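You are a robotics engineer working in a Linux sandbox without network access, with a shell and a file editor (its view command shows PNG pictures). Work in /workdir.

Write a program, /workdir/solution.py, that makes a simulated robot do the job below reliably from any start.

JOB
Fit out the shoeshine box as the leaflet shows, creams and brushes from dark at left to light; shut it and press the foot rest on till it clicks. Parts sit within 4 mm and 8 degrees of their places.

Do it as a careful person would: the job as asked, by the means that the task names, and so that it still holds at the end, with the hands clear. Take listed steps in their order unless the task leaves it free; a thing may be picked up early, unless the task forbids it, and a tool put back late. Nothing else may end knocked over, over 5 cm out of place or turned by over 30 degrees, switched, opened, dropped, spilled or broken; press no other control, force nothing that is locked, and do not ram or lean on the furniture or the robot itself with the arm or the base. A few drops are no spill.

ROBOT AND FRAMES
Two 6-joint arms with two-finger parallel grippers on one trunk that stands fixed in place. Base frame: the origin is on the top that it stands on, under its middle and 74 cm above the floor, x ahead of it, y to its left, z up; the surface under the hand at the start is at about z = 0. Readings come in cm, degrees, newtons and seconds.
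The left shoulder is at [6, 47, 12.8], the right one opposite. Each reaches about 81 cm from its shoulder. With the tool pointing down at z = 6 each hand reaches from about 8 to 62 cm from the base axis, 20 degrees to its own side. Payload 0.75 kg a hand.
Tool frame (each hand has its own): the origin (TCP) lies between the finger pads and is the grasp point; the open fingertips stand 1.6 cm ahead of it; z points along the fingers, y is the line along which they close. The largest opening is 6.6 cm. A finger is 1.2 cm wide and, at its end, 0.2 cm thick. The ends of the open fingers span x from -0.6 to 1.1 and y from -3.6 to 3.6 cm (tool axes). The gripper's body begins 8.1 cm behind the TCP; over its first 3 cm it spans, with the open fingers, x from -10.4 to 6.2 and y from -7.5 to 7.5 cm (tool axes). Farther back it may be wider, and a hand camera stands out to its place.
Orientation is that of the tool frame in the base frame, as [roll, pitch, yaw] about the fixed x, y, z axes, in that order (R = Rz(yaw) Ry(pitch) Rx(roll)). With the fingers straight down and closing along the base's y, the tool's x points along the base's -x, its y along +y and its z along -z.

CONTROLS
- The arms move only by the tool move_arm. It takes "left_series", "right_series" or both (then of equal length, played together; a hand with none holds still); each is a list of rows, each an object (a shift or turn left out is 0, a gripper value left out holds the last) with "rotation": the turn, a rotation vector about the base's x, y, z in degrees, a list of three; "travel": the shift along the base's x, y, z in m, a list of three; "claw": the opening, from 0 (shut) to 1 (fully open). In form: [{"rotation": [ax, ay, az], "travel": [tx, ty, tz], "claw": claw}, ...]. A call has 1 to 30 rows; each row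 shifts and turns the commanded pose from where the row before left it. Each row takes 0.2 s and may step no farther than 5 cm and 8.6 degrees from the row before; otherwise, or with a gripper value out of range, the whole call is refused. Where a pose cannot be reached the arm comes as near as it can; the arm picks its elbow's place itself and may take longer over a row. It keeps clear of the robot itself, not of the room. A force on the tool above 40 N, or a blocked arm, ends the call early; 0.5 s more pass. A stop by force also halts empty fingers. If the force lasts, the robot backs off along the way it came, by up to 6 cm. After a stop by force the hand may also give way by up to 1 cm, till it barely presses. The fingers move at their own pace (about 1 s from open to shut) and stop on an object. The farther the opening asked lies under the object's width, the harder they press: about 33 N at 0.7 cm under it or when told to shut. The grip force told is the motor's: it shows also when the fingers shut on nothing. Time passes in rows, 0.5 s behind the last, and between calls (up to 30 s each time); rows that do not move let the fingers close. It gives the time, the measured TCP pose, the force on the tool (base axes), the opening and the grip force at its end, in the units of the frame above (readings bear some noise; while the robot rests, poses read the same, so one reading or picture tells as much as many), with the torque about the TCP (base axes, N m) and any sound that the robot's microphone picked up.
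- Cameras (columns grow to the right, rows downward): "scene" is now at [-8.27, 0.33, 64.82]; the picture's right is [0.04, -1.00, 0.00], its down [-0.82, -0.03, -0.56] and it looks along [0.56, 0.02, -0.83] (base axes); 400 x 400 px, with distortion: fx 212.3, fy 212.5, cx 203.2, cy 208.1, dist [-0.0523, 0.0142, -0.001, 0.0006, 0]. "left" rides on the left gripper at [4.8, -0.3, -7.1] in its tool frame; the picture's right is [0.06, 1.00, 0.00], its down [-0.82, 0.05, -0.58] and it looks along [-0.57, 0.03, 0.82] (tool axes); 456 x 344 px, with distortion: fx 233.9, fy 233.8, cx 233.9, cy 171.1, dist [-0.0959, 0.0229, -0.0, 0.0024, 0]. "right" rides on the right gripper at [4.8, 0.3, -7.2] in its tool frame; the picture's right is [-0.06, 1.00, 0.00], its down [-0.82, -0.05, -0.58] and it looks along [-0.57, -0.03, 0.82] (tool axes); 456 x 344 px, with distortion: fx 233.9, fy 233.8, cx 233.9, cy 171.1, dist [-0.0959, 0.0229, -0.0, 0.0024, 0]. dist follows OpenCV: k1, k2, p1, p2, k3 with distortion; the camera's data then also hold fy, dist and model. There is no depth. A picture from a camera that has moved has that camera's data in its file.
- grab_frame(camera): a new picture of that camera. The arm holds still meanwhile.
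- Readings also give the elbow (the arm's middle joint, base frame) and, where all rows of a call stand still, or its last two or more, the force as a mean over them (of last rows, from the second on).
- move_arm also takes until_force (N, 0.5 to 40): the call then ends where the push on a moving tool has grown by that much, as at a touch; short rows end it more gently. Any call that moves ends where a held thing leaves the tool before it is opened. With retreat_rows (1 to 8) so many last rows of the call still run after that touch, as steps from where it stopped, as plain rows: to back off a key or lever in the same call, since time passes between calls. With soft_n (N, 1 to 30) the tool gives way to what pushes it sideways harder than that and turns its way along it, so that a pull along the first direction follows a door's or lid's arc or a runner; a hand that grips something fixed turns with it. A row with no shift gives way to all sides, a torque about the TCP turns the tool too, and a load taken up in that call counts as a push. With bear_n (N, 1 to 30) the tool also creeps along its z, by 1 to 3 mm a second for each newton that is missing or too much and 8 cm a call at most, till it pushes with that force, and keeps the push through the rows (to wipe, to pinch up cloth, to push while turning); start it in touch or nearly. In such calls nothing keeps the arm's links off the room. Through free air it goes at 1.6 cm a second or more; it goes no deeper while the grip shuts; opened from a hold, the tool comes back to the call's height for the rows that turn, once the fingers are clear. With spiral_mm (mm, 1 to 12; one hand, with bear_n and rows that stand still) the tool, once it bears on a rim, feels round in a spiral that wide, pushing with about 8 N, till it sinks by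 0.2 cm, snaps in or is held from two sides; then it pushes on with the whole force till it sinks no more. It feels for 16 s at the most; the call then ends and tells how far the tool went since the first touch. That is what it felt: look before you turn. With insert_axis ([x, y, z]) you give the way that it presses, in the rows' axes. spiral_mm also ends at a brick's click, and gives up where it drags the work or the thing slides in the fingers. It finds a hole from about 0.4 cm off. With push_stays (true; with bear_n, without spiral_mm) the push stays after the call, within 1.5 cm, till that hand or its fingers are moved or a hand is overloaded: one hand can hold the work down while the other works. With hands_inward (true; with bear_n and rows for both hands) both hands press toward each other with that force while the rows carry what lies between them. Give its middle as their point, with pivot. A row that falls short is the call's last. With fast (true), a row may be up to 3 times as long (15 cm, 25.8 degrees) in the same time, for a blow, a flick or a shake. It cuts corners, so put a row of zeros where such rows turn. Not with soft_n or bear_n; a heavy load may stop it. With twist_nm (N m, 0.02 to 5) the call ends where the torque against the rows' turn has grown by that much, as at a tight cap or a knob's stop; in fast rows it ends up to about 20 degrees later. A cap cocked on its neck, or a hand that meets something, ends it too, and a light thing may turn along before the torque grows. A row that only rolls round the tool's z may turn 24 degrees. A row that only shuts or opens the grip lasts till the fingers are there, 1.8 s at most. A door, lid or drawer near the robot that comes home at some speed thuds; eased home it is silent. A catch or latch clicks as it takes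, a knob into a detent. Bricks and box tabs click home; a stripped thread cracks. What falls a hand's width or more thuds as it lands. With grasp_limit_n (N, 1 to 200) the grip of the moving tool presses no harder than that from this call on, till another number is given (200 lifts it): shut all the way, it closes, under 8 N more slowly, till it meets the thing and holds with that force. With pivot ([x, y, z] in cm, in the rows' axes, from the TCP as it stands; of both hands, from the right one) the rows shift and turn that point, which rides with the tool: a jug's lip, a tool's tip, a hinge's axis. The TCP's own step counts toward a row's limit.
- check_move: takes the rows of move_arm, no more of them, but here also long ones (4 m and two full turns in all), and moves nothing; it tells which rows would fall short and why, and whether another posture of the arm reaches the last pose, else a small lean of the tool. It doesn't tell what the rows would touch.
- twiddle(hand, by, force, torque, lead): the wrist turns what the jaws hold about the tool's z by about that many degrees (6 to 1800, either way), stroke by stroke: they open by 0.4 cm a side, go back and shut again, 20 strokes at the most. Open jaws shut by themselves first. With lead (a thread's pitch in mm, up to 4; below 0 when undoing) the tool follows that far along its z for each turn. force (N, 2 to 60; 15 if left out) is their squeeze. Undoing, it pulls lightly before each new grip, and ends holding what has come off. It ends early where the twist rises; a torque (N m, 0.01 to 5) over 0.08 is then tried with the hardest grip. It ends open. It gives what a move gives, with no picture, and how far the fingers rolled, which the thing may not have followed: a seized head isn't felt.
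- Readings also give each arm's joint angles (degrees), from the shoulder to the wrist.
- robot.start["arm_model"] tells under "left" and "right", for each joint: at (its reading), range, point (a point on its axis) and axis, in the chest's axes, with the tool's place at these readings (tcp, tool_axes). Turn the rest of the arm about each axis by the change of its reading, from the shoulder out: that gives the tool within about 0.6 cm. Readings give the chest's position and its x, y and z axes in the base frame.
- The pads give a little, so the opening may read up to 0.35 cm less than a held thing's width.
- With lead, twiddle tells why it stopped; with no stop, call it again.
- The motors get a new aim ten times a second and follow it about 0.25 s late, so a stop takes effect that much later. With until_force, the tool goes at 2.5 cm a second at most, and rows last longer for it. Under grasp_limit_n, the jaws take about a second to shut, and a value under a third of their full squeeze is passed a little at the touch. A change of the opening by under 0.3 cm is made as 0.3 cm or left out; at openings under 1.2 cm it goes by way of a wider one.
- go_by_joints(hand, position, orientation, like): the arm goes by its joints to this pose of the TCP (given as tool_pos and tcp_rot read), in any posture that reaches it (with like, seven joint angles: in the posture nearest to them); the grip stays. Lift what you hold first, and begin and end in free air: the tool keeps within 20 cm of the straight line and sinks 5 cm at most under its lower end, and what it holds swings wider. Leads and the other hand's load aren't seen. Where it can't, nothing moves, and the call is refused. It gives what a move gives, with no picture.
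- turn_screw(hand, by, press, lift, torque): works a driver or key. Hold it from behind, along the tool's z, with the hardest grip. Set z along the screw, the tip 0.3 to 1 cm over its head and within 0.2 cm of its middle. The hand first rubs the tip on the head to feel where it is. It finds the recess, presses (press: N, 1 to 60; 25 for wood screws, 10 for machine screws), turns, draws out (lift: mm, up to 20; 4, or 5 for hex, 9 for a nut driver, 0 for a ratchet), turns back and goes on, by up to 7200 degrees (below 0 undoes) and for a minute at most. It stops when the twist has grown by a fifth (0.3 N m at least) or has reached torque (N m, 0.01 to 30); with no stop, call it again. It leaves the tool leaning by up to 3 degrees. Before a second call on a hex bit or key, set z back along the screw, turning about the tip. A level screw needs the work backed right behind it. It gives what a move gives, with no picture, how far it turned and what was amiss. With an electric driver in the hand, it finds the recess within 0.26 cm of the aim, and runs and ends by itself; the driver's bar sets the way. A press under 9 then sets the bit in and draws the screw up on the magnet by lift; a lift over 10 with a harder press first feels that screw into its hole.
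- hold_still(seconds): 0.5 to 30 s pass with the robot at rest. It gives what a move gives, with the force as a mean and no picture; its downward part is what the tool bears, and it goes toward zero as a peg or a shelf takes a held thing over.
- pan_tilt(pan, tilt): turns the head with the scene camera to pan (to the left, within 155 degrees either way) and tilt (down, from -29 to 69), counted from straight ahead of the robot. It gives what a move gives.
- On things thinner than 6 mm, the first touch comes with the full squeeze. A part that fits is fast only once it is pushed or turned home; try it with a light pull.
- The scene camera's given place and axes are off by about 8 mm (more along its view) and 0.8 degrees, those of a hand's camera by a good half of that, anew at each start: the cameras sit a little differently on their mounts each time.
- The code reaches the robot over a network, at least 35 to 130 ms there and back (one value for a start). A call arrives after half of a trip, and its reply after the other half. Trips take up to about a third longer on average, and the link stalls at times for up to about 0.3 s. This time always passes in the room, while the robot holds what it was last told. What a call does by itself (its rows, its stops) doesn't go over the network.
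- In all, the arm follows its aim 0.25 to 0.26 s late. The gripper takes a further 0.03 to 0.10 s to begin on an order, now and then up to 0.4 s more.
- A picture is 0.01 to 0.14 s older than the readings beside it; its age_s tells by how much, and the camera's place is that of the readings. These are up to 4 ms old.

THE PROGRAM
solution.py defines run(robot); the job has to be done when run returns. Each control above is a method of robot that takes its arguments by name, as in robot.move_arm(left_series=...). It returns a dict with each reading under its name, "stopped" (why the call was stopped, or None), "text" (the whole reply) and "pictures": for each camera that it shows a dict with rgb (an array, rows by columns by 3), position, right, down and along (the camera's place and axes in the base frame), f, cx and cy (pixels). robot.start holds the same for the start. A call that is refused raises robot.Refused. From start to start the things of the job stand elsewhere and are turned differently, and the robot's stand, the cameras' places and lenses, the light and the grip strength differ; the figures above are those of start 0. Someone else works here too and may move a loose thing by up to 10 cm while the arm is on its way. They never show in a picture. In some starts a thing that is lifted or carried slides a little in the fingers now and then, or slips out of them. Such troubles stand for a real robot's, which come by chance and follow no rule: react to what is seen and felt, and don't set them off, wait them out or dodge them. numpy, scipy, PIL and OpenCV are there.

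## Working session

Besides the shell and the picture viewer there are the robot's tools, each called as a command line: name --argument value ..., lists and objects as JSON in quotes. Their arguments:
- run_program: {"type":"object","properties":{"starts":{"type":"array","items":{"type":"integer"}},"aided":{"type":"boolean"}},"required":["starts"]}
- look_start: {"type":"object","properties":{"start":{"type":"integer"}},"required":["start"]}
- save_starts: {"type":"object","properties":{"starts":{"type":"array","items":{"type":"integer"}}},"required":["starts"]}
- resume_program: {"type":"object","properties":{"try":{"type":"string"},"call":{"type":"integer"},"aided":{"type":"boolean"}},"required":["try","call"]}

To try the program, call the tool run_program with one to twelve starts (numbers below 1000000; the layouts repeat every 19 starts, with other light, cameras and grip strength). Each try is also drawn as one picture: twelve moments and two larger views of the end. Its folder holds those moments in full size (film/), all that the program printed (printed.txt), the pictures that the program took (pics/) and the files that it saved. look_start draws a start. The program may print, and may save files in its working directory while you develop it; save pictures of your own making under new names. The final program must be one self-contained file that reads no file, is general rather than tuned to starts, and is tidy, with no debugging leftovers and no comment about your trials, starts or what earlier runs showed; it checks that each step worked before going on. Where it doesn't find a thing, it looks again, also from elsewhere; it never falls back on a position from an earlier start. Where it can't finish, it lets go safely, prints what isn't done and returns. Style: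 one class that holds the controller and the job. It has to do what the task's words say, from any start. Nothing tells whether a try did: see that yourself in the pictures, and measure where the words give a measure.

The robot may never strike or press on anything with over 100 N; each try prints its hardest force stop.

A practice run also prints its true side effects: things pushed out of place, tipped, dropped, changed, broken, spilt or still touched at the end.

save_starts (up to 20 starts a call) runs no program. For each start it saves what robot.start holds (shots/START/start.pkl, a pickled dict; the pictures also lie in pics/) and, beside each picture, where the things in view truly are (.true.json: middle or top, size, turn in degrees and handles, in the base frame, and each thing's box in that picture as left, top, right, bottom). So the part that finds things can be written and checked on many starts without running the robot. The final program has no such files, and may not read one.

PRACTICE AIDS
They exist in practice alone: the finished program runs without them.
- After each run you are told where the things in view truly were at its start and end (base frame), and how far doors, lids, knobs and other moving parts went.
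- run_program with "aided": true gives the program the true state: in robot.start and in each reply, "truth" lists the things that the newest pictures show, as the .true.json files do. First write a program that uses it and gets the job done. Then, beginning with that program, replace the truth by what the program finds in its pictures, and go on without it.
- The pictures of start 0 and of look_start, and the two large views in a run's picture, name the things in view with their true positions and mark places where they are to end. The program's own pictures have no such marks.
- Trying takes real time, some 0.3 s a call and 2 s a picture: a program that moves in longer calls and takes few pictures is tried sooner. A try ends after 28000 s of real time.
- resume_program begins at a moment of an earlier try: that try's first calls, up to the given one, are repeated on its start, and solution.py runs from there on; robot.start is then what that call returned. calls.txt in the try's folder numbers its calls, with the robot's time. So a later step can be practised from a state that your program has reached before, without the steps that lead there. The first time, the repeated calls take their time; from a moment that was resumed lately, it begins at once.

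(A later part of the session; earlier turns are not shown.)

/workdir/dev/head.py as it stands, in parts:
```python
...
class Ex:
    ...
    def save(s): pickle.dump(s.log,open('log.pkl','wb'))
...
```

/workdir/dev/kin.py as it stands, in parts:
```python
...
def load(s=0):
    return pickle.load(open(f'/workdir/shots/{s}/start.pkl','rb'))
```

```bash
cd /workdir/dev; cat kin.py head.py vis.py
```

```text
import numpy as np, pickle
from scipy.spatial.transform import Rotation as Rot
from scipy.optimize import least_squares
def Rm(a): return Rot.from_euler('xyz', a, degrees=True).as_matrix()
def rpy(R): return Rot.from_matrix(R).as_euler('xyz', degrees=True).tolist()
def rv(v): return Rot.from_rotvec(v, degrees=True).as_matrix()
class Arm:
    def __init__(s, start, h):
        m=start['arm_model'][h]; s.h=h
        s.at=np.array(m['at']); s.rng=np.array(m['range']); c=np.array(start['chest position'])
        s.p=np.array(m['point'])+c; s.a=np.array(m['axis']); s.tcp=np.array(m['tcp'])+c
        s.R0=Rm(start[h+'_tcp_rot'])
    def fk(s,q,links=False):
        R=np.eye(3); t=np.zeros(3); pts=[]
        for i in range(7):
            pts.append(R@s.p[i]+t)
            if i==2: continue
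            Q=rv(s.a[i]/np.linalg.norm(s.a[i])*(q[i]-s.at[i]))
            t=t+R@(s.p[i]-Q@s.p[i]); R=R@Q
        if links: return R@s.tcp+t, R@s.R0, pts
        return R@s.tcp+t, R@s.R0
    def ik(s,p,R,q0=None,n=1):
        idx=[0,1,3,4,5,6]; best=None
        lo=s.rng[idx,0]+2; hi=s.rng[idx,1]-2; lo[2]=14
        rs=np.random.RandomState(0)
        for k in range(n):
            x0=np.array(s.at if q0 is None else q0)[idx].copy()
            if k: x0[3:]=rs.uniform(lo[3:],hi[3:])
            x0=np.clip(x0,lo+.1,hi-.1)
            def f(x):
                q=np.zeros(7); q[idx]=x; pp,RR=s.fk(q)
                return np.r_[pp-p, Rot.from_matrix(RR@R.T).as_rotvec()*20]
            r=least_squares(f,x0,bounds=(lo,hi))
            q=np.zeros(7); q[idx]=r.x
            if best is None or r.cost<best[0]-1e-4: best=(r.cost,q)
        return best[1], np.sqrt(2*best[0])
def load(s=0):
    return pickle.load(open(f'/workdir/shots/{s}/start.pkl','rb'))
import numpy as np, pickle
from scipy.spatial.transform import Rotation as Rot
from scipy.optimize import least_squares
np.set_printoptions(precision=2,suppress=True,linewidth=200)
def Rm(a): return Rot.from_euler('xyz', a, degrees=True).as_matrix()
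def rpy(R): return Rot.from_matrix(R).as_euler('xyz', degrees=True).tolist()
def rv(v): return Rot.from_rotvec(v, degrees=True).as_matrix()
class Arm:
    def __init__(s, start, h):
        m=start['arm_model'][h]; s.h=h
        s.at=np.array(m['at']); s.rng=np.array(m['range']); c=np.array(start['chest position'])
        s.p=np.array(m['point'])+c; s.a=np.array(m['axis']); s.tcp=np.array(m['tcp'])+c
        s.R0=Rm(start[h+'_tcp_rot'])
    def fk(s,q,links=False):
        R=np.eye(3); t=np.zeros(3); pts=[]
        for i in range(7):
            pts.append(R@s.p[i]+t)
            if i==2: continue
            Q=rv(s.a[i]/np.linalg.norm(s.a[i])*(q[i]-s.at[i]))
            t=t+R@(s.p[i]-Q@s.p[i]); R=R@Q
        if links: return R@s.tcp+t, R@s.R0, pts
        return R@s.tcp+t, R@s.R0
    def ik(s,p,R,q0=None,n=1):
        idx=[0,1,3,4,5,6]; best=None
        lo=s.rng[idx,0]+2; hi=s.rng[idx,1]-2; lo[2]=14
        rs=np.random.RandomState(0)
        for k in range(n):
            x0=np.array(s.at if q0 is None else q0)[idx].copy()
            if k: x0[3:]=rs.uniform(lo[3:],hi[3:])
            x0=np.clip(x0,lo+.1,hi-.1)
            def f(x):
                q=np.zeros(7); q[idx]=x; pp,RR=s.fk(q)
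                return np.r_[pp-p, Rot.from_matrix(RR@R.T).as_rotvec()*20]
            r=least_squares(f,x0,bounds=(lo,hi))
            q=np.zeros(7); q[idx]=r.x
            if best is None or r.cost<best[0]-1e-4: best=(r.cost,q)
        return best[1], np.sqrt(2*best[0])
class Ex:
    def __init__(s,robot):
        s.robot=robot; s.r=robot.start; s.A={h:Arm(robot.start,h) for h in('left','right')}
        s.cmd={h:(np.array(s.r[h+'_tool_pos']),Rm(s.r[h+'_tcp_rot'])) for h in s.A}
        s.log=[]
    def rows(s,h,poses,**kw):
        p,R=s.cmd[h]; rows=[]
        for pp,RR in poses:
            rows.append({'travel':((pp-p)/100).tolist(),'rotation':Rot.from_matrix(RR@R.T).as_rotvec(degrees=True).tolist()}); p,R=pp,RR
        for i in range(0,len(rows),30):
            s.r=s.robot.move_arm(**{h+'_series':rows[i:i+30]},**kw)
            ex=[l for l in s.r['text'].split('\n') if ':' not in l[:22]]
            if s.r['stopped'] or 'reach' in s.r['text']:
                print('STOP',s.r['stopped'],ex[:1]); s.cmd[h]=(np.array(s.r[h+'_tool_pos']),Rm(s.r[h+'_tcp_rot'])); return
        s.cmd[h]=(p,R)
        print(h,'t',s.r['clock'],'err',np.array(s.r[h+'_tool_pos'])-p,Rot.from_matrix(Rm(s.r[h+'_tcp_rot'])@R.T).as_rotvec(degrees=True),s.r[h+'_joint angles'],s.r[h+'_wrist_force'])
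    def jmove(s,h,q):
        q0,_=s.A[h].ik(*s.cmd[h],q0=s.r[h+'_joint angles']); q=np.array(q)
        n=2
        while True:
            P=[s.A[h].fk(q0+(q-q0)*t) for t in np.linspace(0,1,n+1)]
            if all(np.linalg.norm(a[0]-b[0])<4 and Rot.from_matrix(a[1]@b[1].T).magnitude()<np.radians(8) for a,b in zip(P,P[1:])): break
            n+=1
        s.rows(h,P[1:]+[P[-1]]*2)
    def pic(s,c,tag=''):
        r=dict(s.r,**s.robot.grab_frame(camera=c)); s.log.append((tag,c,r)); return r
    def save(s): pickle.dump(s.log,open('log.pkl','wb'))
    def claw(s,h,v):
        s.r=s.robot.move_arm(**{h+'_series':[{'claw':v}]*2}); print(h,'claw',v,s.r[h+'_gripper_width'],s.r[h+'_gripper_force'])
import numpy as np, cv2
from scipy.spatial import ConvexHull
from scipy.spatial.transform import Rotation as Rot

def pose(R=np.eye(3), p=(0,0,0)):
    T=np.eye(4); T[:3,:3]=R; T[:3,3]=p; return T
def inv(T): return pose(T[:3,:3].T,-T[:3,:3].T@T[:3,3])
def app(T,P): return P@T[:3,:3].T+T[:3,3]
def expm(v): return pose(Rot.from_rotvec(v[3:]).as_matrix(),v[:3])
def yawp(p,yaw=0): return pose(Rot.from_euler('z',yaw,degrees=True).as_matrix(),p)

class Solid:
    def __init__(s,V,mat,step=0.5):
        V=np.array(V,float); s.V=V; s.mat=mat
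        h=ConvexHull(V); eq=np.round(h.equations,5)+0.0
        s.planes,fid=np.unique(eq,axis=0,return_inverse=True); fid=fid.ravel()
        P=[];D=[];NA=[];NB=[];s.top=[]
        for i,(tri,nb) in enumerate(zip(h.simplices,h.neighbors)):
            for k in range(3):
                j=nb[k]
                na,nbb=s.planes[fid[i],:3],s.planes[fid[j],:3]
                if j<i or na@nbb>0.9999: continue
                a,b=V[np.delete(tri,k)]; L=np.linalg.norm(b-a); n=max(1,int(round(L/step)))
                for t in (np.arange(n)+.5)/n: P.append(a+(b-a)*t); D.append((b-a)/L); NA.append(na); NB.append(nbb); s.top.append((*np.delete(tri,k),t))
        s.P,s.D,s.NA,s.NB=map(np.array,(P,D,NA,NB))
        s.c=(V.max(0)+V.min(0))/2; s.r=np.linalg.norm(V-s.c,axis=1).max()
    def hit(s,o,d):
        den=d@s.planes[:,:3].T; num=-(s.planes[:,:3]@o+s.planes[:,3])
        with np.errstate(divide='ignore',invalid='ignore'): t=num/den
        tin=np.where(den<0,t,-1e9); f=tin.argmax(1); t0=tin.max(1); t1=np.where(den>0,t,1e9).min(1)
        return np.where((t0<t1)&(t0>0),t0,np.inf),f
def cub(x0,x1,y0,y1,z0,z1,mat,step=0.5): return Solid([(x,y,z) for x in(x0,x1) for y in(y0,y1) for z in(z0,z1)],mat,step)
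def cyl(x,y,r,z0,z1,mat,n=24,r1=None,step=0.5):
    a=np.arange(n)*2*np.pi/n; r1=r if r1 is None else r1
    return Solid([(x+rr*np.cos(t),y+rr*np.sin(t),z) for t in a for rr,z in((r,z0),(r1,z1))],mat,step)

class Cam:
    def __init__(s,c):
        s.rgb=c['rgb']; s.f=np.array([c['f'],c['fy']]); s.c=np.array([c['cx'],c['cy']]); s.k=np.array(c['dist'],float)
        R=np.c_[c['right'],c['down'],c['along']]; s.T=pose(Rot.from_matrix(R).as_matrix(),c['position'])
        s.h,s.w=s.rgb.shape[:2]
    def px(s,X):
        z=np.maximum(X[...,2],0.5); x=X[...,0]/z; y=X[...,1]/z; k1,k2,p1,p2,_=s.k; r2=np.minimum(x*x+y*y,4); f=1+k1*r2+k2*r2*r2
        return np.stack([x*f+2*p1*x*y+p2*(r2+2*x*x),y*f+p1*(r2+2*y*y)+2*p2*x*y],-1)*s.f+s.c
    def ray(s,uv):
        m=(np.asarray(uv,float)-s.c)/s.f; x,y=m[...,0],m[...,1]; k1,k2,p1,p2,_=s.k
        for _ in range(8):
            r2=x*x+y*y; f=1+k1*r2+k2*r2*r2
            x,y=(m[...,0]-2*p1*x*y-p2*(r2+2*x*x))/f,(m[...,1]-p1*(r2+2*y*y)-2*p2*x*y)/f
        d=np.stack([x,y,np.ones_like(x)],-1); return d/np.linalg.norm(d,axis=-1,keepdims=True)

def cast(items,d):
    """items: list of (solids, pose in camera frame); d: unit rays."""
    best=np.full(len(d),np.inf); mat=np.full(len(d),-1); N=np.zeros((len(d),3))
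    for solids,T in items:
        Ti=inv(T); o=Ti[:3,3]; dd=d@T[:3,:3]
        for s in solids:
            v=s.c-o; al=dd@v; i=np.nonzero((v@v-al*al<s.r*s.r)&(al>-s.r))[0]
            if not len(i): continue
            t,f=s.hit(o,dd[i]); m=t<best[i]; i=i[m]
            best[i]=t[m]; mat[i]=s.mat; N[i]=s.planes[f[m],:3]@T[:3,:3].T
    return best,mat,N
def edges(cam,solids,T,items,margin=3):
    """Visible edge samples of the solids at pose T (camera frame)."""
    P,D,NA,NB=(np.vstack([getattr(s,k) for s in solids]) for k in('P','D','NA','NB'))
    sid=np.concatenate([np.full(len(s.P),k) for k,s in enumerate(solids)]); pid=np.arange(len(P))
    o=inv(T)[:3,3]; v=o-P; a=(NA*v).sum(1); b=(NB*v).sum(1)
    X=app(T,P); uv=cam.px(X)
    ok=((a*b<0)|((a>0)&(b>0)&((NA*NB).sum(1)<0.75)))&(X[:,2]>2)&(uv>margin).all(1)&(uv[:,0]<cam.w-1-margin)&(uv[:,1]<cam.h-1-margin)
    P,D,X,uv,pid=P[ok],D[ok],X[ok],uv[ok],pid[ok]
    t=cam.px(app(T,P+0.02*D))-uv; L=np.linalg.norm(t,axis=1); n=np.c_[-t[:,1],t[:,0]]/np.maximum(L,1e-9)[:,None]
    dist=np.linalg.norm(X,axis=1); k=len(P)
    d,m,N=cast(items,cam.ray(np.r_[uv-0.3*n,uv+0.3*n]))
    da,db=np.minimum(d[:k],1e3),np.minimum(d[k:],1e3)
    ok=(np.abs(np.minimum(da,db)-dist)<0.25)&((m[:k]!=m[k:])|((N[:k]*N[k:]).sum(1)<0.8)|(np.abs(da-db)>0.6))&(L>0.02*cam.f[0]/dist*0.25)
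    return dict(P=P[ok],uv=uv[ok],n=n[ok],ma=m[:k][ok],mb=m[k:][ok],pid=pid[ok],sid=sid[pid[ok]],Na=N[:k][ok],Nb=N[k:][ok])

NONE,BLUE,WOOD,PALE,DARK,RED,BRASS,WHITE,GREY=-1,0,1,2,3,4,5,6,7
OPP=np.array([(1/3,1/3,1/3),(0.9,0,-0.9),(-0.6,1.2,-0.6)],np.float32).T
COL=np.log(np.array([(90,112,140),(115,65,42),(185,160,112),(38,38,40),(170,35,35),(200,160,60),(220,220,215),(70,70,74)])+14.)@OPP
def features(cam):
    if not hasattr(cam,'F'):
        I=cam.rgb.astype(np.float32)+14; g=I.mean(2); cam.F=cv2.GaussianBlur(g,(0,0),0.5)[...,None]+cv2.GaussianBlur(I-g[...,None],(0,0),0.9)
    return cam.F
def profiles(cam,e,reach):
    o=np.arange(-reach-1,reach+1.01,0.5); n=e['n']; t=np.c_[n[:,1],-n[:,0]]; F=features(cam)
    pr=0
    for s in(-1.2,0,1.2):
        p=((e['uv']+s*t)[:,None]+o[None,:,None]*n[:,None]).astype(np.float32)
        pr=pr+cv2.remap(F,p[...,0],p[...,1],cv2.INTER_LINEAR,borderMode=cv2.BORDER_REPLICATE)/3
    pr=(np.log(np.maximum(pr,5)) if reach>5 else pr/pr.mean(1,keepdims=True))@OPP
    g=pr[:,4:]-pr[:,:-4]; g=0.5*g+(pr[:,3:-1]-pr[:,1:-3]); o=o[2:-2]
    ma,mb=e['ma'],e['mb']; known=(ma>=0)&(mb>=0)&(ma!=mb)
    d=COL[mb]-COL[ma]; d/=np.maximum(np.linalg.norm(d,axis=1,keepdims=True),1e-6)
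    mag=np.linalg.norm(g,axis=2); s=np.einsum('ijk,ik->ij',g,d)
    s=np.where(known[:,None],np.maximum(s,0)*0.8+0.2*mag*(s>-0.3*mag),mag)
    return o,s,known
def peaks(o,s,K=5):
    a,b,c=s[:,:-2],s[:,1:-1],s[:,2:]; m=(b>a)&(b>=c)
    off=o[1:-1]+0.25*(a-c)/np.minimum(a-2*b+c,-1e-6)*m; v=b*m
    i=np.argsort(-v,axis=1)[:,:K]
    return np.take_along_axis(off,i,1),np.take_along_axis(v,i,1)
def strength(s): return s*s/(s*s+0.2**2)
def linearize(views,th,sig,reach):
    """views: list of (cam, fn) with fn(th) -> list of (solids, T, active)."""
    J=[];S=[];Wt=[];E=[]
    for cam,fn in views:
        it=fn(th); items=[(s,T) for s,T,a in it]; its=[fn(th+np.eye(len(th))[k]*sig[k]*0.01) for k in range(len(th))]
        for j,(s,T,a) in enumerate(it):
            if not a: continue
            e=edges(cam,s,T,items)
            if hasattr(cam,'mask'):
                ok=~cam.mask[e['uv'][:,1].round().astype(int),e['uv'][:,0].round().astype(int)]; e={k:v[ok] for k,v in e.items()}
            e['cam']=cam; e['j']=j
            if not len(e['P']): continue
            E.append(e)
            J.append(np.stack([((cam.px(app(i[j][1],e['P'] if i[j][0] is s else np.vstack([x.P for x in i[j][0]])[e['pid']]))-e['uv'])*e['n']).sum(1)*100 for i in its],1))
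            o,r,known=profiles(cam,e,reach); S.append(r); Wt.append(a*np.where(known,1.0,0.6))
    return np.vstack(J),o,np.vstack(S),np.concatenate(Wt),E
def search(J,o,S,W,u0,rs,n=1500,rounds=5):
    """Cross-entropy search over the linearised offsets (unit Gaussian prior)."""
    R=strength(S); R=(R-R.mean(1,keepdims=True)*0.7)*W[:,None]
    mu=-u0.copy(); C=np.eye(len(u0)); rows=np.arange(len(J))[None]
    for k in range(rounds):
        U=mu+rs.standard_normal((n,len(u0)))@np.linalg.cholesky(C).T; U[0]=mu
        spread=np.sqrt(np.einsum('ij,jk,ik->i',J,C,J).mean())
        Rk=cv2.GaussianBlur(R.astype(np.float32),(0,0),sigmaX=max(1.0,0.5*spread),sigmaY=0.01)
        idx=np.clip(np.round((U@J.T-o[0])*2).astype(int),0,len(o)-1)
        sc=Rk[rows,idx].sum(1)/W.sum()*100-0.15*((U+u0)**2).sum(1)
        top=U[np.argsort(-sc)[:n//25]]; mu=top.mean(0); C=np.cov(top.T).reshape(C.shape)*1.3+1e-6*np.eye(len(u0))
    return mu
def refine(J,o,S,W,u0,sigmas):
    off,v=peaks(o,S); v=strength(v); u=np.zeros(len(u0))
    for sg in sigmas:
        r=off-(J@u)[:,None]; w=v*np.exp(-0.5*(r/sg)**2); w/=w.sum(1,keepdims=True)+0.15
        ww=w.sum(1); y=(w*off).sum(1); k=W/(sg*sg*3)
        H=(J*(ww*k)[:,None]).T@J+np.eye(len(u)); u=np.linalg.solve(H,J.T@(y*k)-u0)
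    r=off-(J@u)[:,None]; good=(v*np.exp(-0.5*(r/1.0)**2)).max(1)
    return u,H,good
def fit(views,sig,th=None,coarse=30,seed=0,passes=3):
    sig=np.array(sig,float); th=np.zeros(len(sig)) if th is None else np.array(th,float); rs=np.random.RandomState(seed)
    if coarse:
        J,o,S,W,E=linearize(views,th,sig,coarse); th=th+sig*search(J,o,S,W,th/sig,rs)
    for k in range(passes):
        J,o,S,W,E=linearize(views,th,sig,8 if k==0 else 4)
        u,H,good=refine(J,o,S,W,th/sig,[3,3,2.2,2.2,1.6,1.6,1.2] if k==0 else [1.5,1.2,1,1,0.8,0.8,0.8]); th=th+u*sig
    a=0
    for e in E: e['good']=good[a:a+len(e['P'])]; a+=len(e['P'])
    return th,(good*W).sum()/W.sum(),np.sqrt(np.diag(np.linalg.inv(H)))*sig,E
def about(p,v):
    """Small motion v (shift, rotation vector in degrees) about the point p."""
    R=Rot.from_rotvec(v[3:6],degrees=True).as_matrix(); return pose(R,p-R@p+v[:3])
def finger(sg,w,m=0):
    V=[(x,y,1.6+m) for x in(-0.5-m,0.9+m) for y in(-m,0.2+m)]+[(x,y,z) for x in(-2.5-m,2.7+m) for y in(-m,2.3+m) for z in(-4.4,-7)]
    return Solid([(x,sg*(y+w/2),z) for x,y,z in V],DARK)
```

```bash
cd /workdir/dev; cat g2.py g3.py view.py mont.py zoom.py
```

```text
import pickle,time
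from vis import *
from zoom import *
from kin import load,Rm
np.set_printoptions(precision=2,suppress=True,linewidth=200)
L=pickle.load(open('../runs/006_start0/log.pkl','rb'))
st=load(0)
MOUNT={h:inv(pose(Rm(st[h+'_tcp_rot']),st[h+'_tool_pos']))@Cam(st['pictures'][h]).T for h in('left','right')}
FING=[finger(1,6.6,0.3),finger(-1,6.6,0.3)]
def fmask(c,h):
    u,v=np.meshgrid(np.arange(c.w),np.arange(c.h)); d,m,N=cast([(FING,inv(MOUNT[h]))],c.ray(np.c_[u.ravel(),v.ravel()])); return (m>=0).reshape(c.h,c.w)
MASK={}
def getcam(i,L=L):
    h=L[i][1]; c=Cam(L[i][2]['pictures'][h])
    if h not in MASK: MASK[h]=fmask(c,h)
    c.mask=MASK[h]; c.tcp=(c.T@inv(MOUNT[h]))[:3,3]; return c
def show(E,cams,sc=1.3,box=(0,0,456,260)):
    ims=[]
    for c in cams:
        pts=[]
        for e in E:
            if e['cam'] is c: pts+=[(e['uv'][e['good']>0.4],(0,255,0)),(e['uv'][e['good']<=0.4],(255,0,255))]
        ims.append(crop(c.rgb,*box,sc,0,pts))
    return ims
def cubn(x0,x1,y0,y1,z0,z1,mat,n):
    s=cub(0,n[0],0,n[1],0,n[2],mat); k=np.array([x1-x0,y1-y0,z1-z0])/n; t=cub(x0,x1,y0,y1,z0,z1,mat,step=99); t.P=s.P*k+[x0,y0,z0]; t.D,t.NA,t.NB=s.D,s.NA,s.NB; return t
from functools import lru_cache
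@lru_cache(200)
def box(w=0.9,fl=0.8,rh=4.0,rt=0.5,gap=0.7,rd=0.7,yq=4.0,hb=3.0,db=3.6,hw=2.8,dw=5.2,hz=4.0,dz=4.0,X=8.4,Y=12.9,H=7.4,xq=0,sx=1.65,sy=0.3,so=1.5,hx=3.2,hy=2.0,hr=0.55):
    S=[cubn(-X,X,-Y,Y,0,fl,1,(16.8,25.8,.8)),cubn(-X,-X+w,-Y,Y,fl,H,1,(.9,25.8,6.6)),cubn(X-w,X,-Y,Y,fl,H,1,(.9,25.8,6.6)),cubn(-X+w,X-w,-Y,-Y+w,fl,H,1,(15,.9,6.6)),cubn(-X+w,X-w,Y-w,Y,fl,H,1,(15,.9,6.6))]
    xi=X-w; yi=Y-w; n=(1,1,4)
    for s in(-1,1):
        a,b=sorted((s*gap/2,s*(gap/2+rt)))
        S+=[cubn(a+xq,b+xq,yi-rd,yi,fl,fl+rh,2,n),cubn(a+xq,b+xq,-yi,-yi+rd,fl,fl+rh,2,n),cubn(xi-rd,xi,a,b,fl,fl+rh,2,n),cubn(-xi,-xi+rd,yq+a,yq+b,fl,fl+rh,2,n),cubn(-xi,-xi+rd,-yq+a,-yq+b,fl,fl+rh,2,n)]
    S+=[cubn(-hw,hw,-Y-hb,-Y,0,hz,1,(5.6,3,5)),cubn(-dw,dw,Y,Y+db,0,dz,1,(11,3,5))]
    S+=[cubn(-sx,sx,-Y-so-sy,-Y-so+sy,hz-.1,hz+.01,DARK,(5,2,.1))]+[cyl(s*hx,Y+hy,hr,dz-.1,dz+.01,DARK) for s in(-1,1)]
    return S
BOARD=[cub(30,70,-45,50,0,0.9,BLUE)]
Tb=yawp((47,-0.5,0.9))
if __name__=='__main__':
    idx=[0,1,2,3,4,9,10,11,12]; cams=[getcam(i) for i in idx]; TH=[]
    S=box()
    for c in cams:
        def fn(th,c=c):
            W=inv(about(c.tcp,th)@c.T); return [(S,W@Tb,1),(BOARD,W,0)]
        t=time.time(); th,q,sd,E=fit([(c,fn)],[.6,.6,.6,2,2,2]); print(th,round(q,2),sd,round(time.time()-t,2)); TH.append(th)
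    names='w fl rh rt gap rd yq hb db hw dw hz dz H xq sx sy so hx hy hr'.split(); p0=np.array([.9,.8,4,.5,.7,.7,4,3,3.6,2.8,5.2,4,4,7.4,0,1.65,.3,1.5,3.1,2,.55]); n=len(p0)
    views=[]
    for k,c in enumerate(cams):
        def fn(th,c=c,k=k):
            W=inv(about(c.tcp,th[n+6*k:n+6*k+6])@c.T); return [(box(**dict(zip(names,p0+th[:n]))),W@Tb,1),(BOARD,W,0)]
        views.append((c,fn))
    th=np.r_[np.zeros(n),np.ravel(TH)]; sig=np.r_[[.3]*7,[.6]*6,.02,.1,[.3]*6,[.6,.6,.6,2,2,2]*len(cams)]
    for it in range(3):
        th,q,sd,E=fit(views,sig,th,coarse=0,passes=2); print(q,dict(zip(names,np.round(p0+th[:n],2).tolist())))
    print(sd[:n]); print(th[n:].reshape(-1,6))
    im=[show(E,[cams[k]],4,b)[0] for k,b in [(3,(60,20,190,130)),(4,(140,20,270,130)),(8,(140,50,270,160)),(8,(210,70,340,180)),(2,(170,130,300,240)),(7,(90,0,220,140))]]
    mont(im,3,'../pics/m.png')
from g2 import *
import copy,sys
TOP={};CACHE={}
def So(name,V,mat,step=0.5):
    V=np.array(V,float); key=(name,V.tobytes(),mat)
    if key in CACHE: return CACHE[key]
    if name not in TOP: TOP[name]=Solid(V,mat,step)
    b=TOP[name]; s=copy.copy(b); t=np.array(b.top); s.P=V[t[:,0].astype(int)]*(1-t[:,2:])+V[t[:,1].astype(int)]*t[:,2:]
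    s.planes=np.unique(np.round(ConvexHull(V).equations,5),axis=0); s.c=(V.max(0)+V.min(0))/2; s.r=np.linalg.norm(V-s.c,axis=1).max(); s.mat=mat
    if len(CACHE)>5000: CACHE.clear()
    CACHE[key]=s; return s
def B(n,x0,x1,y0,y1,z0,z1,m,step=.4): return So(n,[(x,y,z) for x in(x0,x1) for y in(y0,y1) for z in(z0,z1)],m,step)
def C(n,x,y,rz,m,k=24): return So(n,[(x+r*np.cos(t),y+r*np.sin(t),z) for t in np.arange(k)*2*np.pi/k for r,z in rz],m)
P0=dict(hx=3.0,hy=2.0,hr=.6,dz=3.0,dw=5.4,db=3.6,
 lrh=3.9,lb=9.3,bw=.4,bh=1.0,bd=.8,sb=2.5,
 jr=2.25,jl=3.8,jl0=.8,jl1=2.8,jg=1.7,
 bt=1.5,
 dr=.5,dc0=6.2,dc1=7.5,dcr=1.25,dhr=1.15,sr=1.25,sh=1.8,
 hs=2.3,hsy=1.0,hsz=1.8,h0=1.5,h1=1.5,h2=1.1,h3=.5,hz1=3,hz2=9.8,
 ft=2.1,fp=1.6,f0=1.3,f1=1.9,fy1=-4.9,f2=2.0,fy2=-1,f3=2.6,fy3=2.2,f4=2.0,fy4=4.5,f5=.9,fb=-2.0,fbt=.25,fbw=2.0,fu0=-3.5,fu1=3.5,fuw=1.8,
 lz0=.5,lz1=1.4,lz2=4.4,kx=3.75,ky=1.8,px=2.2,pr=.4,
 bx0=34,bx1=67,by0=-38,by1=46)
def models(p):
    g=type('P',(),p); M={}
    M['box']=[s for s in box(w=.9,dz=g.dz,dw=g.dw,db=g.db,so=1.95,sx=1.6)[:-2]]+[C(f'hole{s}',s*g.hx,12.9+g.hy,[(g.hr,g.dz-.1),(g.hr,g.dz+.01)],DARK) for s in(-1,1)]
    S=[B('ld',-.3,.3,-11.9,11.9,0,4,PALE)]
    for s in(-1,1):
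        for k,(x0,x1,y) in enumerate([(.3,1,0),(-1,-.3,4),(-1,-.3,-4)]): S.append(B(f'lr{s}{k}',x0,x1,y+s*.6-.25,y+s*.6+.25,0,g.lrh,PALE))
        for t in(-1,1): S.append(B(f'lb{s}{t}',t*(.35+g.bd/2)-g.bd/2,t*(.35+g.bd/2)+g.bd/2,s*g.lb-g.bw,s*g.lb+g.bw,0,g.bh,PALE))
    M['long']=S
    M['short']=[B('sd',-3.5,3.5,-.3,.3,0,4,PALE)]+[B(f'sb{s}{t}',s*g.sb-g.bw,s*g.sb+g.bw,t*(.35+g.bd/2)-g.bd/2,t*(.35+g.bd/2)+g.bd/2,0,g.bh,PALE) for s in(-1,1) for t in(-1,1)]
    for n,m in(('black',DARK),('brown',WOOD),('white',WHITE)):
        M[n]=[C('j0',0,0,[(g.jr,0),(g.jr,g.jl0)],m),C('j1',0,0,[(g.jr,g.jl0),(g.jr,g.jl1)],PALE),C('j2',0,0,[(g.jr,g.jl1),(g.jr,g.jl)],m),C('j3',0,0,[(2.35,g.jl),(2.35,5.2)],m)]
    for n,m in(('bb',DARK),('cb',WHITE)):
        M[n]=[So('b0',[(a*x,b*y,z) for a in(-1,1) for b in(-1,1) for x,y,z in[(2,4.8,3.4-g.bt),(1.8,5,3.4-g.bt),(2,4.8,3.2),(1.8,5,3.2),(1.8,4.8,3.4)]],m),B('b1',-1.7,1.7,-4.6,4.6,0,3.4-g.bt,DARK if n=='bb' else PALE)]
    M['daub']=[C('d0',0,0,[(g.dr,0),(g.dr,g.dc0)],BRASS),C('d1',0,0,[(g.dcr,g.dc0),(g.dcr,g.dc1)],BRASS),C('d2',0,0,[(g.dhr,g.dc1),(g.dhr,8.85),(g.dhr-.25,9.1)],GREY),C('d3',0,0,[(g.sr,0),(g.sr,g.sh)],PALE)]
    M['horn']=[So('h0',[(s*x,y,z) for s in(-1,1) for y in(-.2,.2) for x,z in[(g.h0,0),(g.h1,g.hz1),(g.h2,g.hz2),(g.h3,10.5)]],RED),B('h1',-g.hs,g.hs,-g.hsy,g.hsy,0,g.hsz,PALE)]
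    M['foot']=[So('f0',[(s*x,y,z) for s in(-1,1) for z in(g.fp,g.ft) for x,y in[(g.f0,-5.65),(g.f1,g.fy1),(g.f3,g.fy3),(g.f4,g.fy4),(g.f5,5.65)]],GREY),B('f1',-g.fbw,g.fbw,g.fb-g.fbt,g.fb+g.fbt,g.ft,2.7,GREY),B('f2',-g.fuw,g.fuw,g.fu0,g.fu1,0,g.fp,DARK)]
    M['lid']=[B('l0',-12.9,12.9,-8.4,8.4,g.lz0,g.lz1,WOOD),B('l1',-g.kx,g.kx,-g.ky,g.ky,g.lz1,g.lz2,WOOD)]+[C(f'p{s}',s*g.px,0,[(g.pr,g.lz2),(g.pr,5.4),(g.pr-.1,5.5)],BRASS,12) for s in(-1,1)]
    M['board']=[B('bo',g.bx0,g.bx1,g.by0,g.by1,-.9,0,BLUE,2)]
    return M
PL=[('box',47,-.5),('long',63,-1),('short',39,21),('short',39,26),('short',39,31),('black',49,30.5),('brown',49,38.5),('white',49,22.5),('bb',63.2,37.5),('cb',56,37.5),('daub',56.5,21),('daub',56.5,27),('horn',39,39),('foot',63.3,23.1),('lid',50.5,-29.8),('board',0,0)]
names=list(P0); p0=np.array([P0[k] for k in names],float); n=len(p0)
@lru_cache(300)
def mod(t): return models(dict(zip(names,t)))
def scene(p,W,i,act):
    M=mod(tuple(p)); return [(M[k],W@yawp((x,y,.9)),1 if (k in act) else 0) for k,x,y in PL if not(k=='lid' and i>8)]
if __name__=='__main__':
    idx=[5,6,7,8,9,11,12,13,14,15,16,17,18,19,20,21]; cams=[getcam(i) for i in idx]; TH=[]
    act=set(k for k,_,_ in PL)-{'board'}
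    for i,c in zip(idx,cams):
        t0=np.array([.1,.2,-.3,.9,.9,-1.7] if i<9 else [0,0,-.1,2,-2,-.7])
        th,q,sd,E=fit([(c,lambda th:scene(p0,inv(about(c.tcp,th+t0)@c.T),i,act))],[.4,.4,.4,1,1,1],coarse=20); print(i,th+t0,round(q,2)); TH.append(th+t0)
    p=p0.copy(); sig=np.full(n,.3); sig[-4:]=1
    for k in('fbt','fp','h0'): sig[names.index(k)]=.01
    act.add('board')
    for it in range(5):
        views=[(c,lambda th,c=c,i=i,t=t:scene(p0+th,inv(about(c.tcp,t)@c.T),i,act)) for i,c,t in zip(idx,cams,TH)]
        th,q,sd,E=fit(views,sig,p-p0,coarse=0,passes=2); p=p0+th
        for k,(i,c) in enumerate(zip(idx,cams)):
            TH[k]=fit([(c,lambda th:scene(p,inv(about(c.tcp,th)@c.T),i,act))],[.6,.6,.6,2,2,2],TH[k],coarse=0,passes=2)[0]
    print(q,' '.join(f'{a}={b:.2f}' for a,b in zip(names,p))); print(np.c_[idx,TH])
    pickle.dump((dict(zip(names,p)),dict(zip(idx,TH))),open('g3.pkl','wb'))
    Bx=[(7,(100,30,330,214)),(6,(130,50,330,210)),(8,(150,0,350,160)),(14,(160,60,310,180)),(15,(0,0,150,120)),(20,(150,30,330,174))]
    mont([show(E,[cams[idx.index(i)]],500/(b[2]-b[0]),b)[0] for i,b in Bx],3,'../pics/m.png')
from kin import *
np.set_printoptions(precision=2,suppress=True)
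st=load(0)
A={h:Arm(st,h) for h in('left','right')}
def camtool(h):
    R=Rm(st[h+'_tcp_rot']); c=st['pictures'][h]
    return R.T@(c['position']-st[h+'_tool_pos']), R.T@np.c_[c['right'],c['down'],c['along']]
def plan(h,cam,target,zmin=13,q0=None,up=0.0,pix=(0,-0.25),wpos=1):
    a=A[h]; tc,Rc=camtool(h); idx=[0,1,3,4,5,6]
    lo=a.rng[idx,0]+8; hi=a.rng[idx,1]-8; lo[2]=30
    q0=np.array(a.at if q0 is None else q0)
    cam=np.array(cam,float); target=np.array(target,float)
    def f(x):
        q=np.zeros(7); q[idx]=x; p,R,pts=a.fk(q,True)
        c=p+R@tc; d=(R@Rc).T@(target-c); d/=np.linalg.norm(d)
        w=np.array([pix[0],pix[1],1]); w=w/np.linalg.norm(w)
        return np.r_[wpos*(c-cam),30*(d-w),3*max(0,zmin-p[2]),3*max(0,zmin+6-pts[5][2]),3*max(0,zmin+6-(p-9*R[:,2])[2]),0.004*(x-q0[idx]),0.01*x[3]]
    best=None; rs=np.random.RandomState(1)
    for k in range(6):
        x0=q0[idx].copy()
        if k: x0[5]=rs.uniform(-170,170); x0[3]=rs.uniform(-60,60)
        r=least_squares(f,np.clip(x0,lo+.1,hi-.1),bounds=(lo,hi))
        if best is None or r.cost<best.cost: best=r
    q=np.zeros(7); q[idx]=best.x; p,R=a.fk(q)
    return q,p,R,best.cost
if __name__=='__main__':
    c0=np.array([22.5,5.4,13.2]); n=np.array([.885,-.093,.455]); u=np.array([.105,.995,0]); v=np.cross(n,u)
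    print(v)
    out=[]
    for h,a,b,d in [('right',0,0,27),('right',-12,6,15),('right',0,6,15),('right',0,-5,15),('right',-12,-5,15),('left',12,6,15),('left',12,-5,15)]:
        t=c0+a*u+b*v
        q,p,R,c=plan(h,t+d*n+[0,0,2],t)
        print(h,q,p,np.array(rpy(R)),R[:,2],c)
        out.append((h,q.round(1).tolist(),p.round(2).tolist(),np.round(rpy(R),1).tolist()))
    print(out)
import sys,pickle,numpy as np,cv2
from PIL import Image
def mont(ims,cols,out,labels=None):
    h=max(i.shape[0] for i in ims); w=max(i.shape[1] for i in ims); rows=(len(ims)+cols-1)//cols
    W=np.zeros((rows*h,cols*w,3),np.uint8)
    for k,i in enumerate(ims):
        i=i.copy()
        if labels is not None: cv2.putText(i,str(labels[k]),(4,16),cv2.FONT_HERSHEY_SIMPLEX,0.5,(255,255,0),1)
        W[k//cols*h:k//cols*h+i.shape[0],k%cols*w:k%cols*w+i.shape[1]]=i
    Image.fromarray(W).save(out)
def bright(im,g=0.7): return (255*np.clip(im/np.percentile(im,99),0,1)**g).astype(np.uint8)
if __name__=='__main__':
    L=pickle.load(open(sys.argv[1],'rb')); sc=float(sys.argv[2]); cols=int(sys.argv[3]); idx=[int(a) for a in sys.argv[4:]]
    mont([cv2.resize(bright(L[i][2]['pictures'][L[i][1]]['rgb']),None,fx=sc,fy=sc,interpolation=cv2.INTER_CUBIC) for i in idx],cols,'/workdir/pics/m.png',idx)
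import sys,pickle,numpy as np,cv2
from PIL import Image
from mont import bright,mont
def crop(rgb,x0,y0,x1,y1,sc,grid=20,pts=None):
    im=cv2.resize(bright(rgb)[y0:y1,x0:x1],None,fx=sc,fy=sc,interpolation=cv2.INTER_CUBIC)
    if grid:
        for x in range((x0+grid-1)//grid*grid,x1,grid):
            X=int((x-x0+.5)*sc); cv2.line(im,(X,0),(X,8),(0,255,0)); cv2.putText(im,str(x),(X-10,20),0,0.35,(0,255,0))
        for y in range((y0+grid-1)//grid*grid,y1,grid):
            Y=int((y-y0+.5)*sc); cv2.line(im,(0,Y),(8,Y),(0,255,0)); cv2.putText(im,str(y),(10,Y+4),0,0.35,(0,255,0))
    for uv,col in pts or []:
        for u,v in uv: cv2.circle(im,(int(((u-x0+.5)*sc-.5)*16),int(((v-y0+.5)*sc-.5)*16)),14,col,-1,cv2.LINE_AA,4)
    return im
```

View /workdir/start0/pics/000_scene.png

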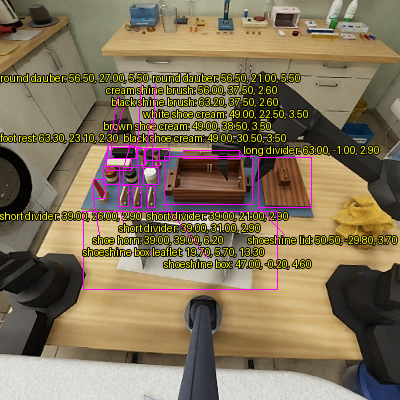

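```bash
cd /workdir; ls runs/006_start0 runs/006_start0/film pics; cat runs/006_start0/printed.txt | head -50; cat shots/0/pics/000_scene.true.json | head -c 6000; cd dev; python3 mont.py ../runs/006_start0/log.pkl 1.0 3 3 8 12 14 16 20
```

```text
pics:
f1.png
l1.png
l2.png
m.png
m1.png
m2.png
sc12.png

runs/006_start0:
calls.txt
film
film.png
log.pkl
pics
printed.txt
solution.py

runs/006_start0/film:
00_0s.png
01_5s.png
02_13s.png
03_20s.png
04_25s.png
05_31s.png
06_43s.png
07_49s.png
08_55s.png
09_61s.png
10_65s.png
11_65s.png
right t 2.8 err [-0.16 -0.21 -0.12] [-0.04  1.77 -0.27] [40.0, 44.2, 0.0, 28.5, 11.7, 103.9, -23.0] [-4.3, -3.0, -1.6]
right t 4.9 err [-0.37  0.01 -0.04] [-0.58  2.53  0.36] [37.7, 52.8, 0.0, 22.9, 15.7, 101.6, -62.3] [-5.2, -4.1, -1.5]
right t 7.7 err [-0.19 -0.01 -1.2 ] [-2.18  2.76  0.42] [32.2, 55.2, 0.0, 21.3, 23.2, 102.9, -124.1] [2.3, 1.2, -0.7]
right t 12.6 err [ 0.08 -0.4  -1.24] [-0.51  1.4   0.28] [45.5, 35.1, 0.0, 57.9, 1.6, 71.6, 26.7] [4.4, 4.5, 1.1]
right t 14.9 err [-0.22  0.   -1.12] [-0.04  2.5  -0.21] [33.0, 34.0, 0.0, 63.8, 14.1, 81.0, -27.5] [2.5, 2.8, -0.4]
right t 17.3 err [-0.65 -0.16 -0.6 ] [0.32 0.93 0.89] [33.0, 49.5, 0.0, 35.2, 12.0, 73.6, 14.9] [-6.9, -3.6, -0.7]
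right t 20.0 err [-0.16  0.07 -0.55] [0.51 0.93 0.77] [23.9, 10.5, 0.0, 91.6, -1.4, 71.1, 22.6] [4.1, 2.8, -0.1]
right t 22.8 err [-0.33 -0.13 -0.  ] [ 0.84  1.45 -0.45] [0.7, 36.1, 0.0, 64.2, 31.5, 99.5, -32.9] [-5.9, 0.7, -0.9]
right t 25.5 err [-0.15 -0.35 -0.66] [0.68 1.34 0.35] [21.7, 18.0, 0.0, 88.3, -1.7, 66.3, 20.1] [4.9, 0.6, 0.1]
right t 27.4 err [-0.11  0.01 -0.63] [ 0.6   1.85 -0.13] [9.6, 15.9, 0.0, 70.0, 0.9, 100.9, -0.2] [-0.4, 1.3, -1.0]
left t 31.2 err [-0.21  0.14 -0.13] [ 1.12  0.48 -0.28] [25.3, 15.2, 0.0, 70.0, -0.8, 100.8, -0.1] [-5.4, 2.0, -2.0]
left t 33.2 err [-0.2   0.33 -0.43] [1.06 0.3  0.67] [36.7, 38.4, 0.0, 40.2, 15.3, 98.5, -15.9] [-6.3, 3.9, -2.1]
left t 35.6 err [ 0.05  0.29 -0.43] [0.17 0.88 1.12] [37.5, 49.0, 0.0, 31.2, 14.6, 95.5, -62.6] [-6.3, 5.5, -0.6]
left t 38.1 err [-0.16 -0.08 -0.41] [-0.11  1.63  0.32] [30.0, 50.7, 0.0, 28.7, 26.8, 100.3, -118.0] [-5.6, 3.2, -1.9]
left t 41.4 err [ 0.17  0.09 -1.24] [0.74 0.63 0.16] [35.7, 34.7, 0.0, 58.0, 4.4, 87.9, -40.0] [7.1, -3.9, 0.5]
left t 43.4 err [-0.08  0.13 -0.98] [0.27 0.78 0.64] [35.8, 50.0, 0.0, 31.6, -1.6, 75.9, -53.3] [-7.4, 4.9, -1.4]
left t 45.7 err [-0.14  0.04 -1.89] [ 1.2   1.63 -0.6 ] [23.8, 48.8, 0.0, 31.3, -3.6, 95.4, -22.7] [4.4, -1.8, -1.2]
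left t 49.0 err [-0.09 -0.09 -1.36] [ 1.52  2.03 -0.35] [6.9, 47.6, 0.0, 35.4, 9.3, 102.9, 41.9] [9.2, -0.6, 1.4]
left t 51.6 err [ 0.2  -0.   -1.15] [1.57 1.22 0.59] [21.8, 29.7, 0.0, 60.1, 5.0, 85.1, 8.3] [6.7, -2.9, 1.7]
left t 53.3 err [ 0.3  -0.06 -0.42] [1.03 0.59 0.37] [11.9, 12.9, 0.0, 89.0, 10.1, 76.5, -12.4] [4.8, -1.7, -0.4]
left t 55.2 err [ 0.14 -0.1  -0.21] [ 1.06  0.27 -0.03] [32.3, 1.2, 0.0, 106.2, 0.5, 69.5, 2.7] [3.9, -2.2, 0.4]
left t 58.0 err [-0.35  0.07  0.08] [-0.1   0.06  0.92] [-7.9, 5.7, 0.0, 104.9, 25.7, 84.2, -83.3] [-3.5, 0.1, -0.7]
left t 60.9 err [-0.05  0.17  0.18] [ 0.65 -0.02  0.17] [13.1, -23.0, 0.0, 132.4, 0.1, 49.7, -5.4] [2.8, -0.3, -0.4]
left t 64.4 err [-0.27 -0.31 -0.49] [-0.49  1.08  0.58] [-4.5, 50.2, 0.0, 34.4, 32.7, 99.0, -89.2] [-8.3, -1.4, -2.1]
{"time_s": 0.0, "things": [{"name": "long divider", "centre": [63.0, -1.0, 2.9], "size": [23.8, 2.0, 4.0], "yaw": 90.0, "tilt": 0, "foot_top_z": [0.9, 4.9], "box": [183, 150, 239, 158]}, {"name": "short divider", "centre": [39.0, 21.0, 2.9], "size": [0.6, 7.0, 4.0], "yaw": 90.0, "tilt": 0, "foot_top_z": [0.9, 4.9], "box": [147, 186, 154, 207]}, {"name": "short divider", "centre": [39.0, 26.0, 2.9], "size": [0.6, 7.0, 4.0], "yaw": 90.0, "tilt": 0, "foot_top_z": [0.9, 4.9], "box": [133, 186, 141, 207]}, {"name": "short divider", "centre": [39.0, 31.0, 2.9], "size": [0.6, 7.0, 4.0], "yaw": 90.0, "tilt": 0, "foot_top_z": [0.9, 4.9], "box": [119, 185, 128, 206]}, {"name": "black shoe cream", "centre": [49.0, 30.5, 3.5], "size": [4.7, 4.7, 5.2], "yaw": 90.0, "tilt": 0, "foot_top_z": [0.9, 6.1], "box": [123, 167, 138, 184]}, {"name": "brown shoe cream", "centre": [49.0, 38.5, 3.5], "size": [4.7, 4.7, 5.2], "yaw": 90.0, "tilt": 0, "foot_top_z": [0.9, 6.1], "box": [103, 166, 119, 184]}, {"name":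 "white shoe cream", "centre": [49.0, 22.5, 3.5], "size": [4.7, 4.7, 5.2], "yaw": 90.0, "tilt": 0, "foot_top_z": [0.9, 6.1], "box": [143, 167, 158, 184]}, {"name": "black shine brush", "centre": [63.2, 37.5, 2.6], "size": [10.0, 4.0, 3.4], "yaw": 90.0, "tilt": 0, "foot_top_z": [0.9, 4.3], "box": [111, 147, 136, 158]}, {"name": "cream shine brush", "centre": [56.0, 37.5, 2.6], "size": [10.0, 4.0, 3.4], "yaw": 90.0, "tilt": 0, "foot_top_z": [0.9, 4.3], "box": [106, 158, 131, 170]}, {"name": "round dauber", "centre": [56.5, 21.0, 5.5], "size": [2.5, 2.5, 9.1], "yaw": 90.0, "tilt": 0, "foot_top_z": [0.9, 10.0], "box": [152, 149, 159, 165]}, {"name": "round dauber", "centre": [56.5, 27.0, 5.5], "size": [2.5, 2.5, 9.1], "yaw": 90.0, "tilt": 0, "foot_top_z": [0.9, 10.0], "box": [137, 148, 145, 165]}, {"name": "shoe horn", "centre": [39.0, 39.0, 6.2], "size": [0.4, 3.0, 10.5], "yaw": 90.0, "tilt": 0, "foot_top_z": [0.9, 11.4], "box": [93, 179, 105, 198]}, {"name": "shoeshine lid", "centre": [50.5, -29.8, 3.7], "size": [25.8, 16.8, 5.5], "yaw": 180.0, "tilt": 0, "foot_top_z": [0.9, 6.4], "box": [258, 157, 311, 207]}, {"name": "foot rest", "centre": [63.3, 23.1, 2.3], "size": [11.3, 5.2, 2.7], "yaw": 90.0, "tilt": 0, "foot_top_z": [0.9, 3.6], "box": [144, 148, 169, 160]}, {"name": "shoeshine box leaflet", "centre": [19.7, 5.7, 13.3], "size": [42.0, 19.3, 26.5], "yaw": 84.0, "tilt": 0, "foot_top_z": [0.0, 26.5], "box": [83, 211, 277, 289]}, {"name": "shoeshine box", "centre": [47.0, -0.2, 4.6], "size": [32.4, 16.8, 7.4], "yaw": 90.0, "tilt": 0, "foot_top_z": [0.9, 8.3], "box": [164, 156, 252, 204]}]}
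```

View /workdir/pics/m.png

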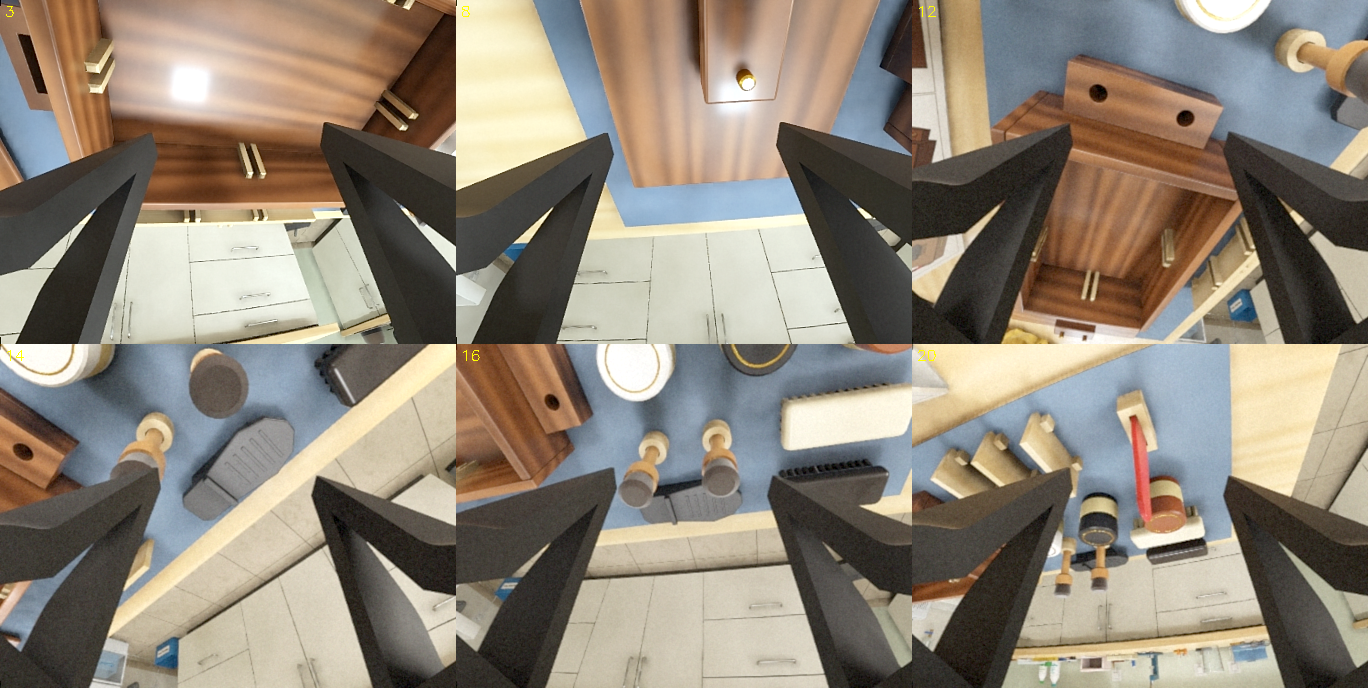

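```bash
cd /workdir; python3 - <<'E'
import pickle,numpy as np
from PIL import Image
import cv2
ims=[]
for s in [0,1,2,3,4,5]:
    st=pickle.load(open(f'shots/{s}/start.pkl','rb'))
    ims.append(cv2.resize(st['pictures']['scene']['rgb'][90:330,40:360],None,fx=1.6,fy=1.6,interpolation=cv2.INTER_CUBIC))
W=np.vstack([np.hstack(ims[:3]),np.hstack(ims[3:])])
Image.fromarray(W).save('pics/m1.png')
print(st['text'])
E
```

```text
clock: 0.0
left_tool_pos: [29.08, 20.21, 30.22]
left_tcp_rot: [179.2, -0.7, 179.8]
left_wrist_force: [0.6, 0.6, -0.1]
left_ft_torque: [0.02, 0.01, 0.02]
left_gripper_width: 6.6
left_gripper_force: 0.0
left_joint angles: [49.2, 1.4, 0.0, 74.2, 0.1, 105.6, 49.0]
left_elbow: [10.41, 42.0, 42.7]
right_tool_pos: [34.27, -8.01, 23.55]
right_tcp_rot: [-179.0, -0.8, -179.6]
right_wrist_force: [-0.6, -0.2, -0.6]
right_ft_torque: [0.01, 0.0, -0.01]
right_gripper_width: 6.6
right_gripper_force: 0.0
right_joint angles: [54.0, 28.4, 0.0, 47.9, 0.1, 105.1, 53.5]
right_elbow: [17.41, -31.2, 36.41]
chest position: [0.0, 0.02, 12.79]
chest axes: [[1.0, -0.0004, 0.0], [0.0004, 1.0, 0.0], [0.0, 0.0, 1.0]]
head pan, tilt: [-1.2, 42.8]
```

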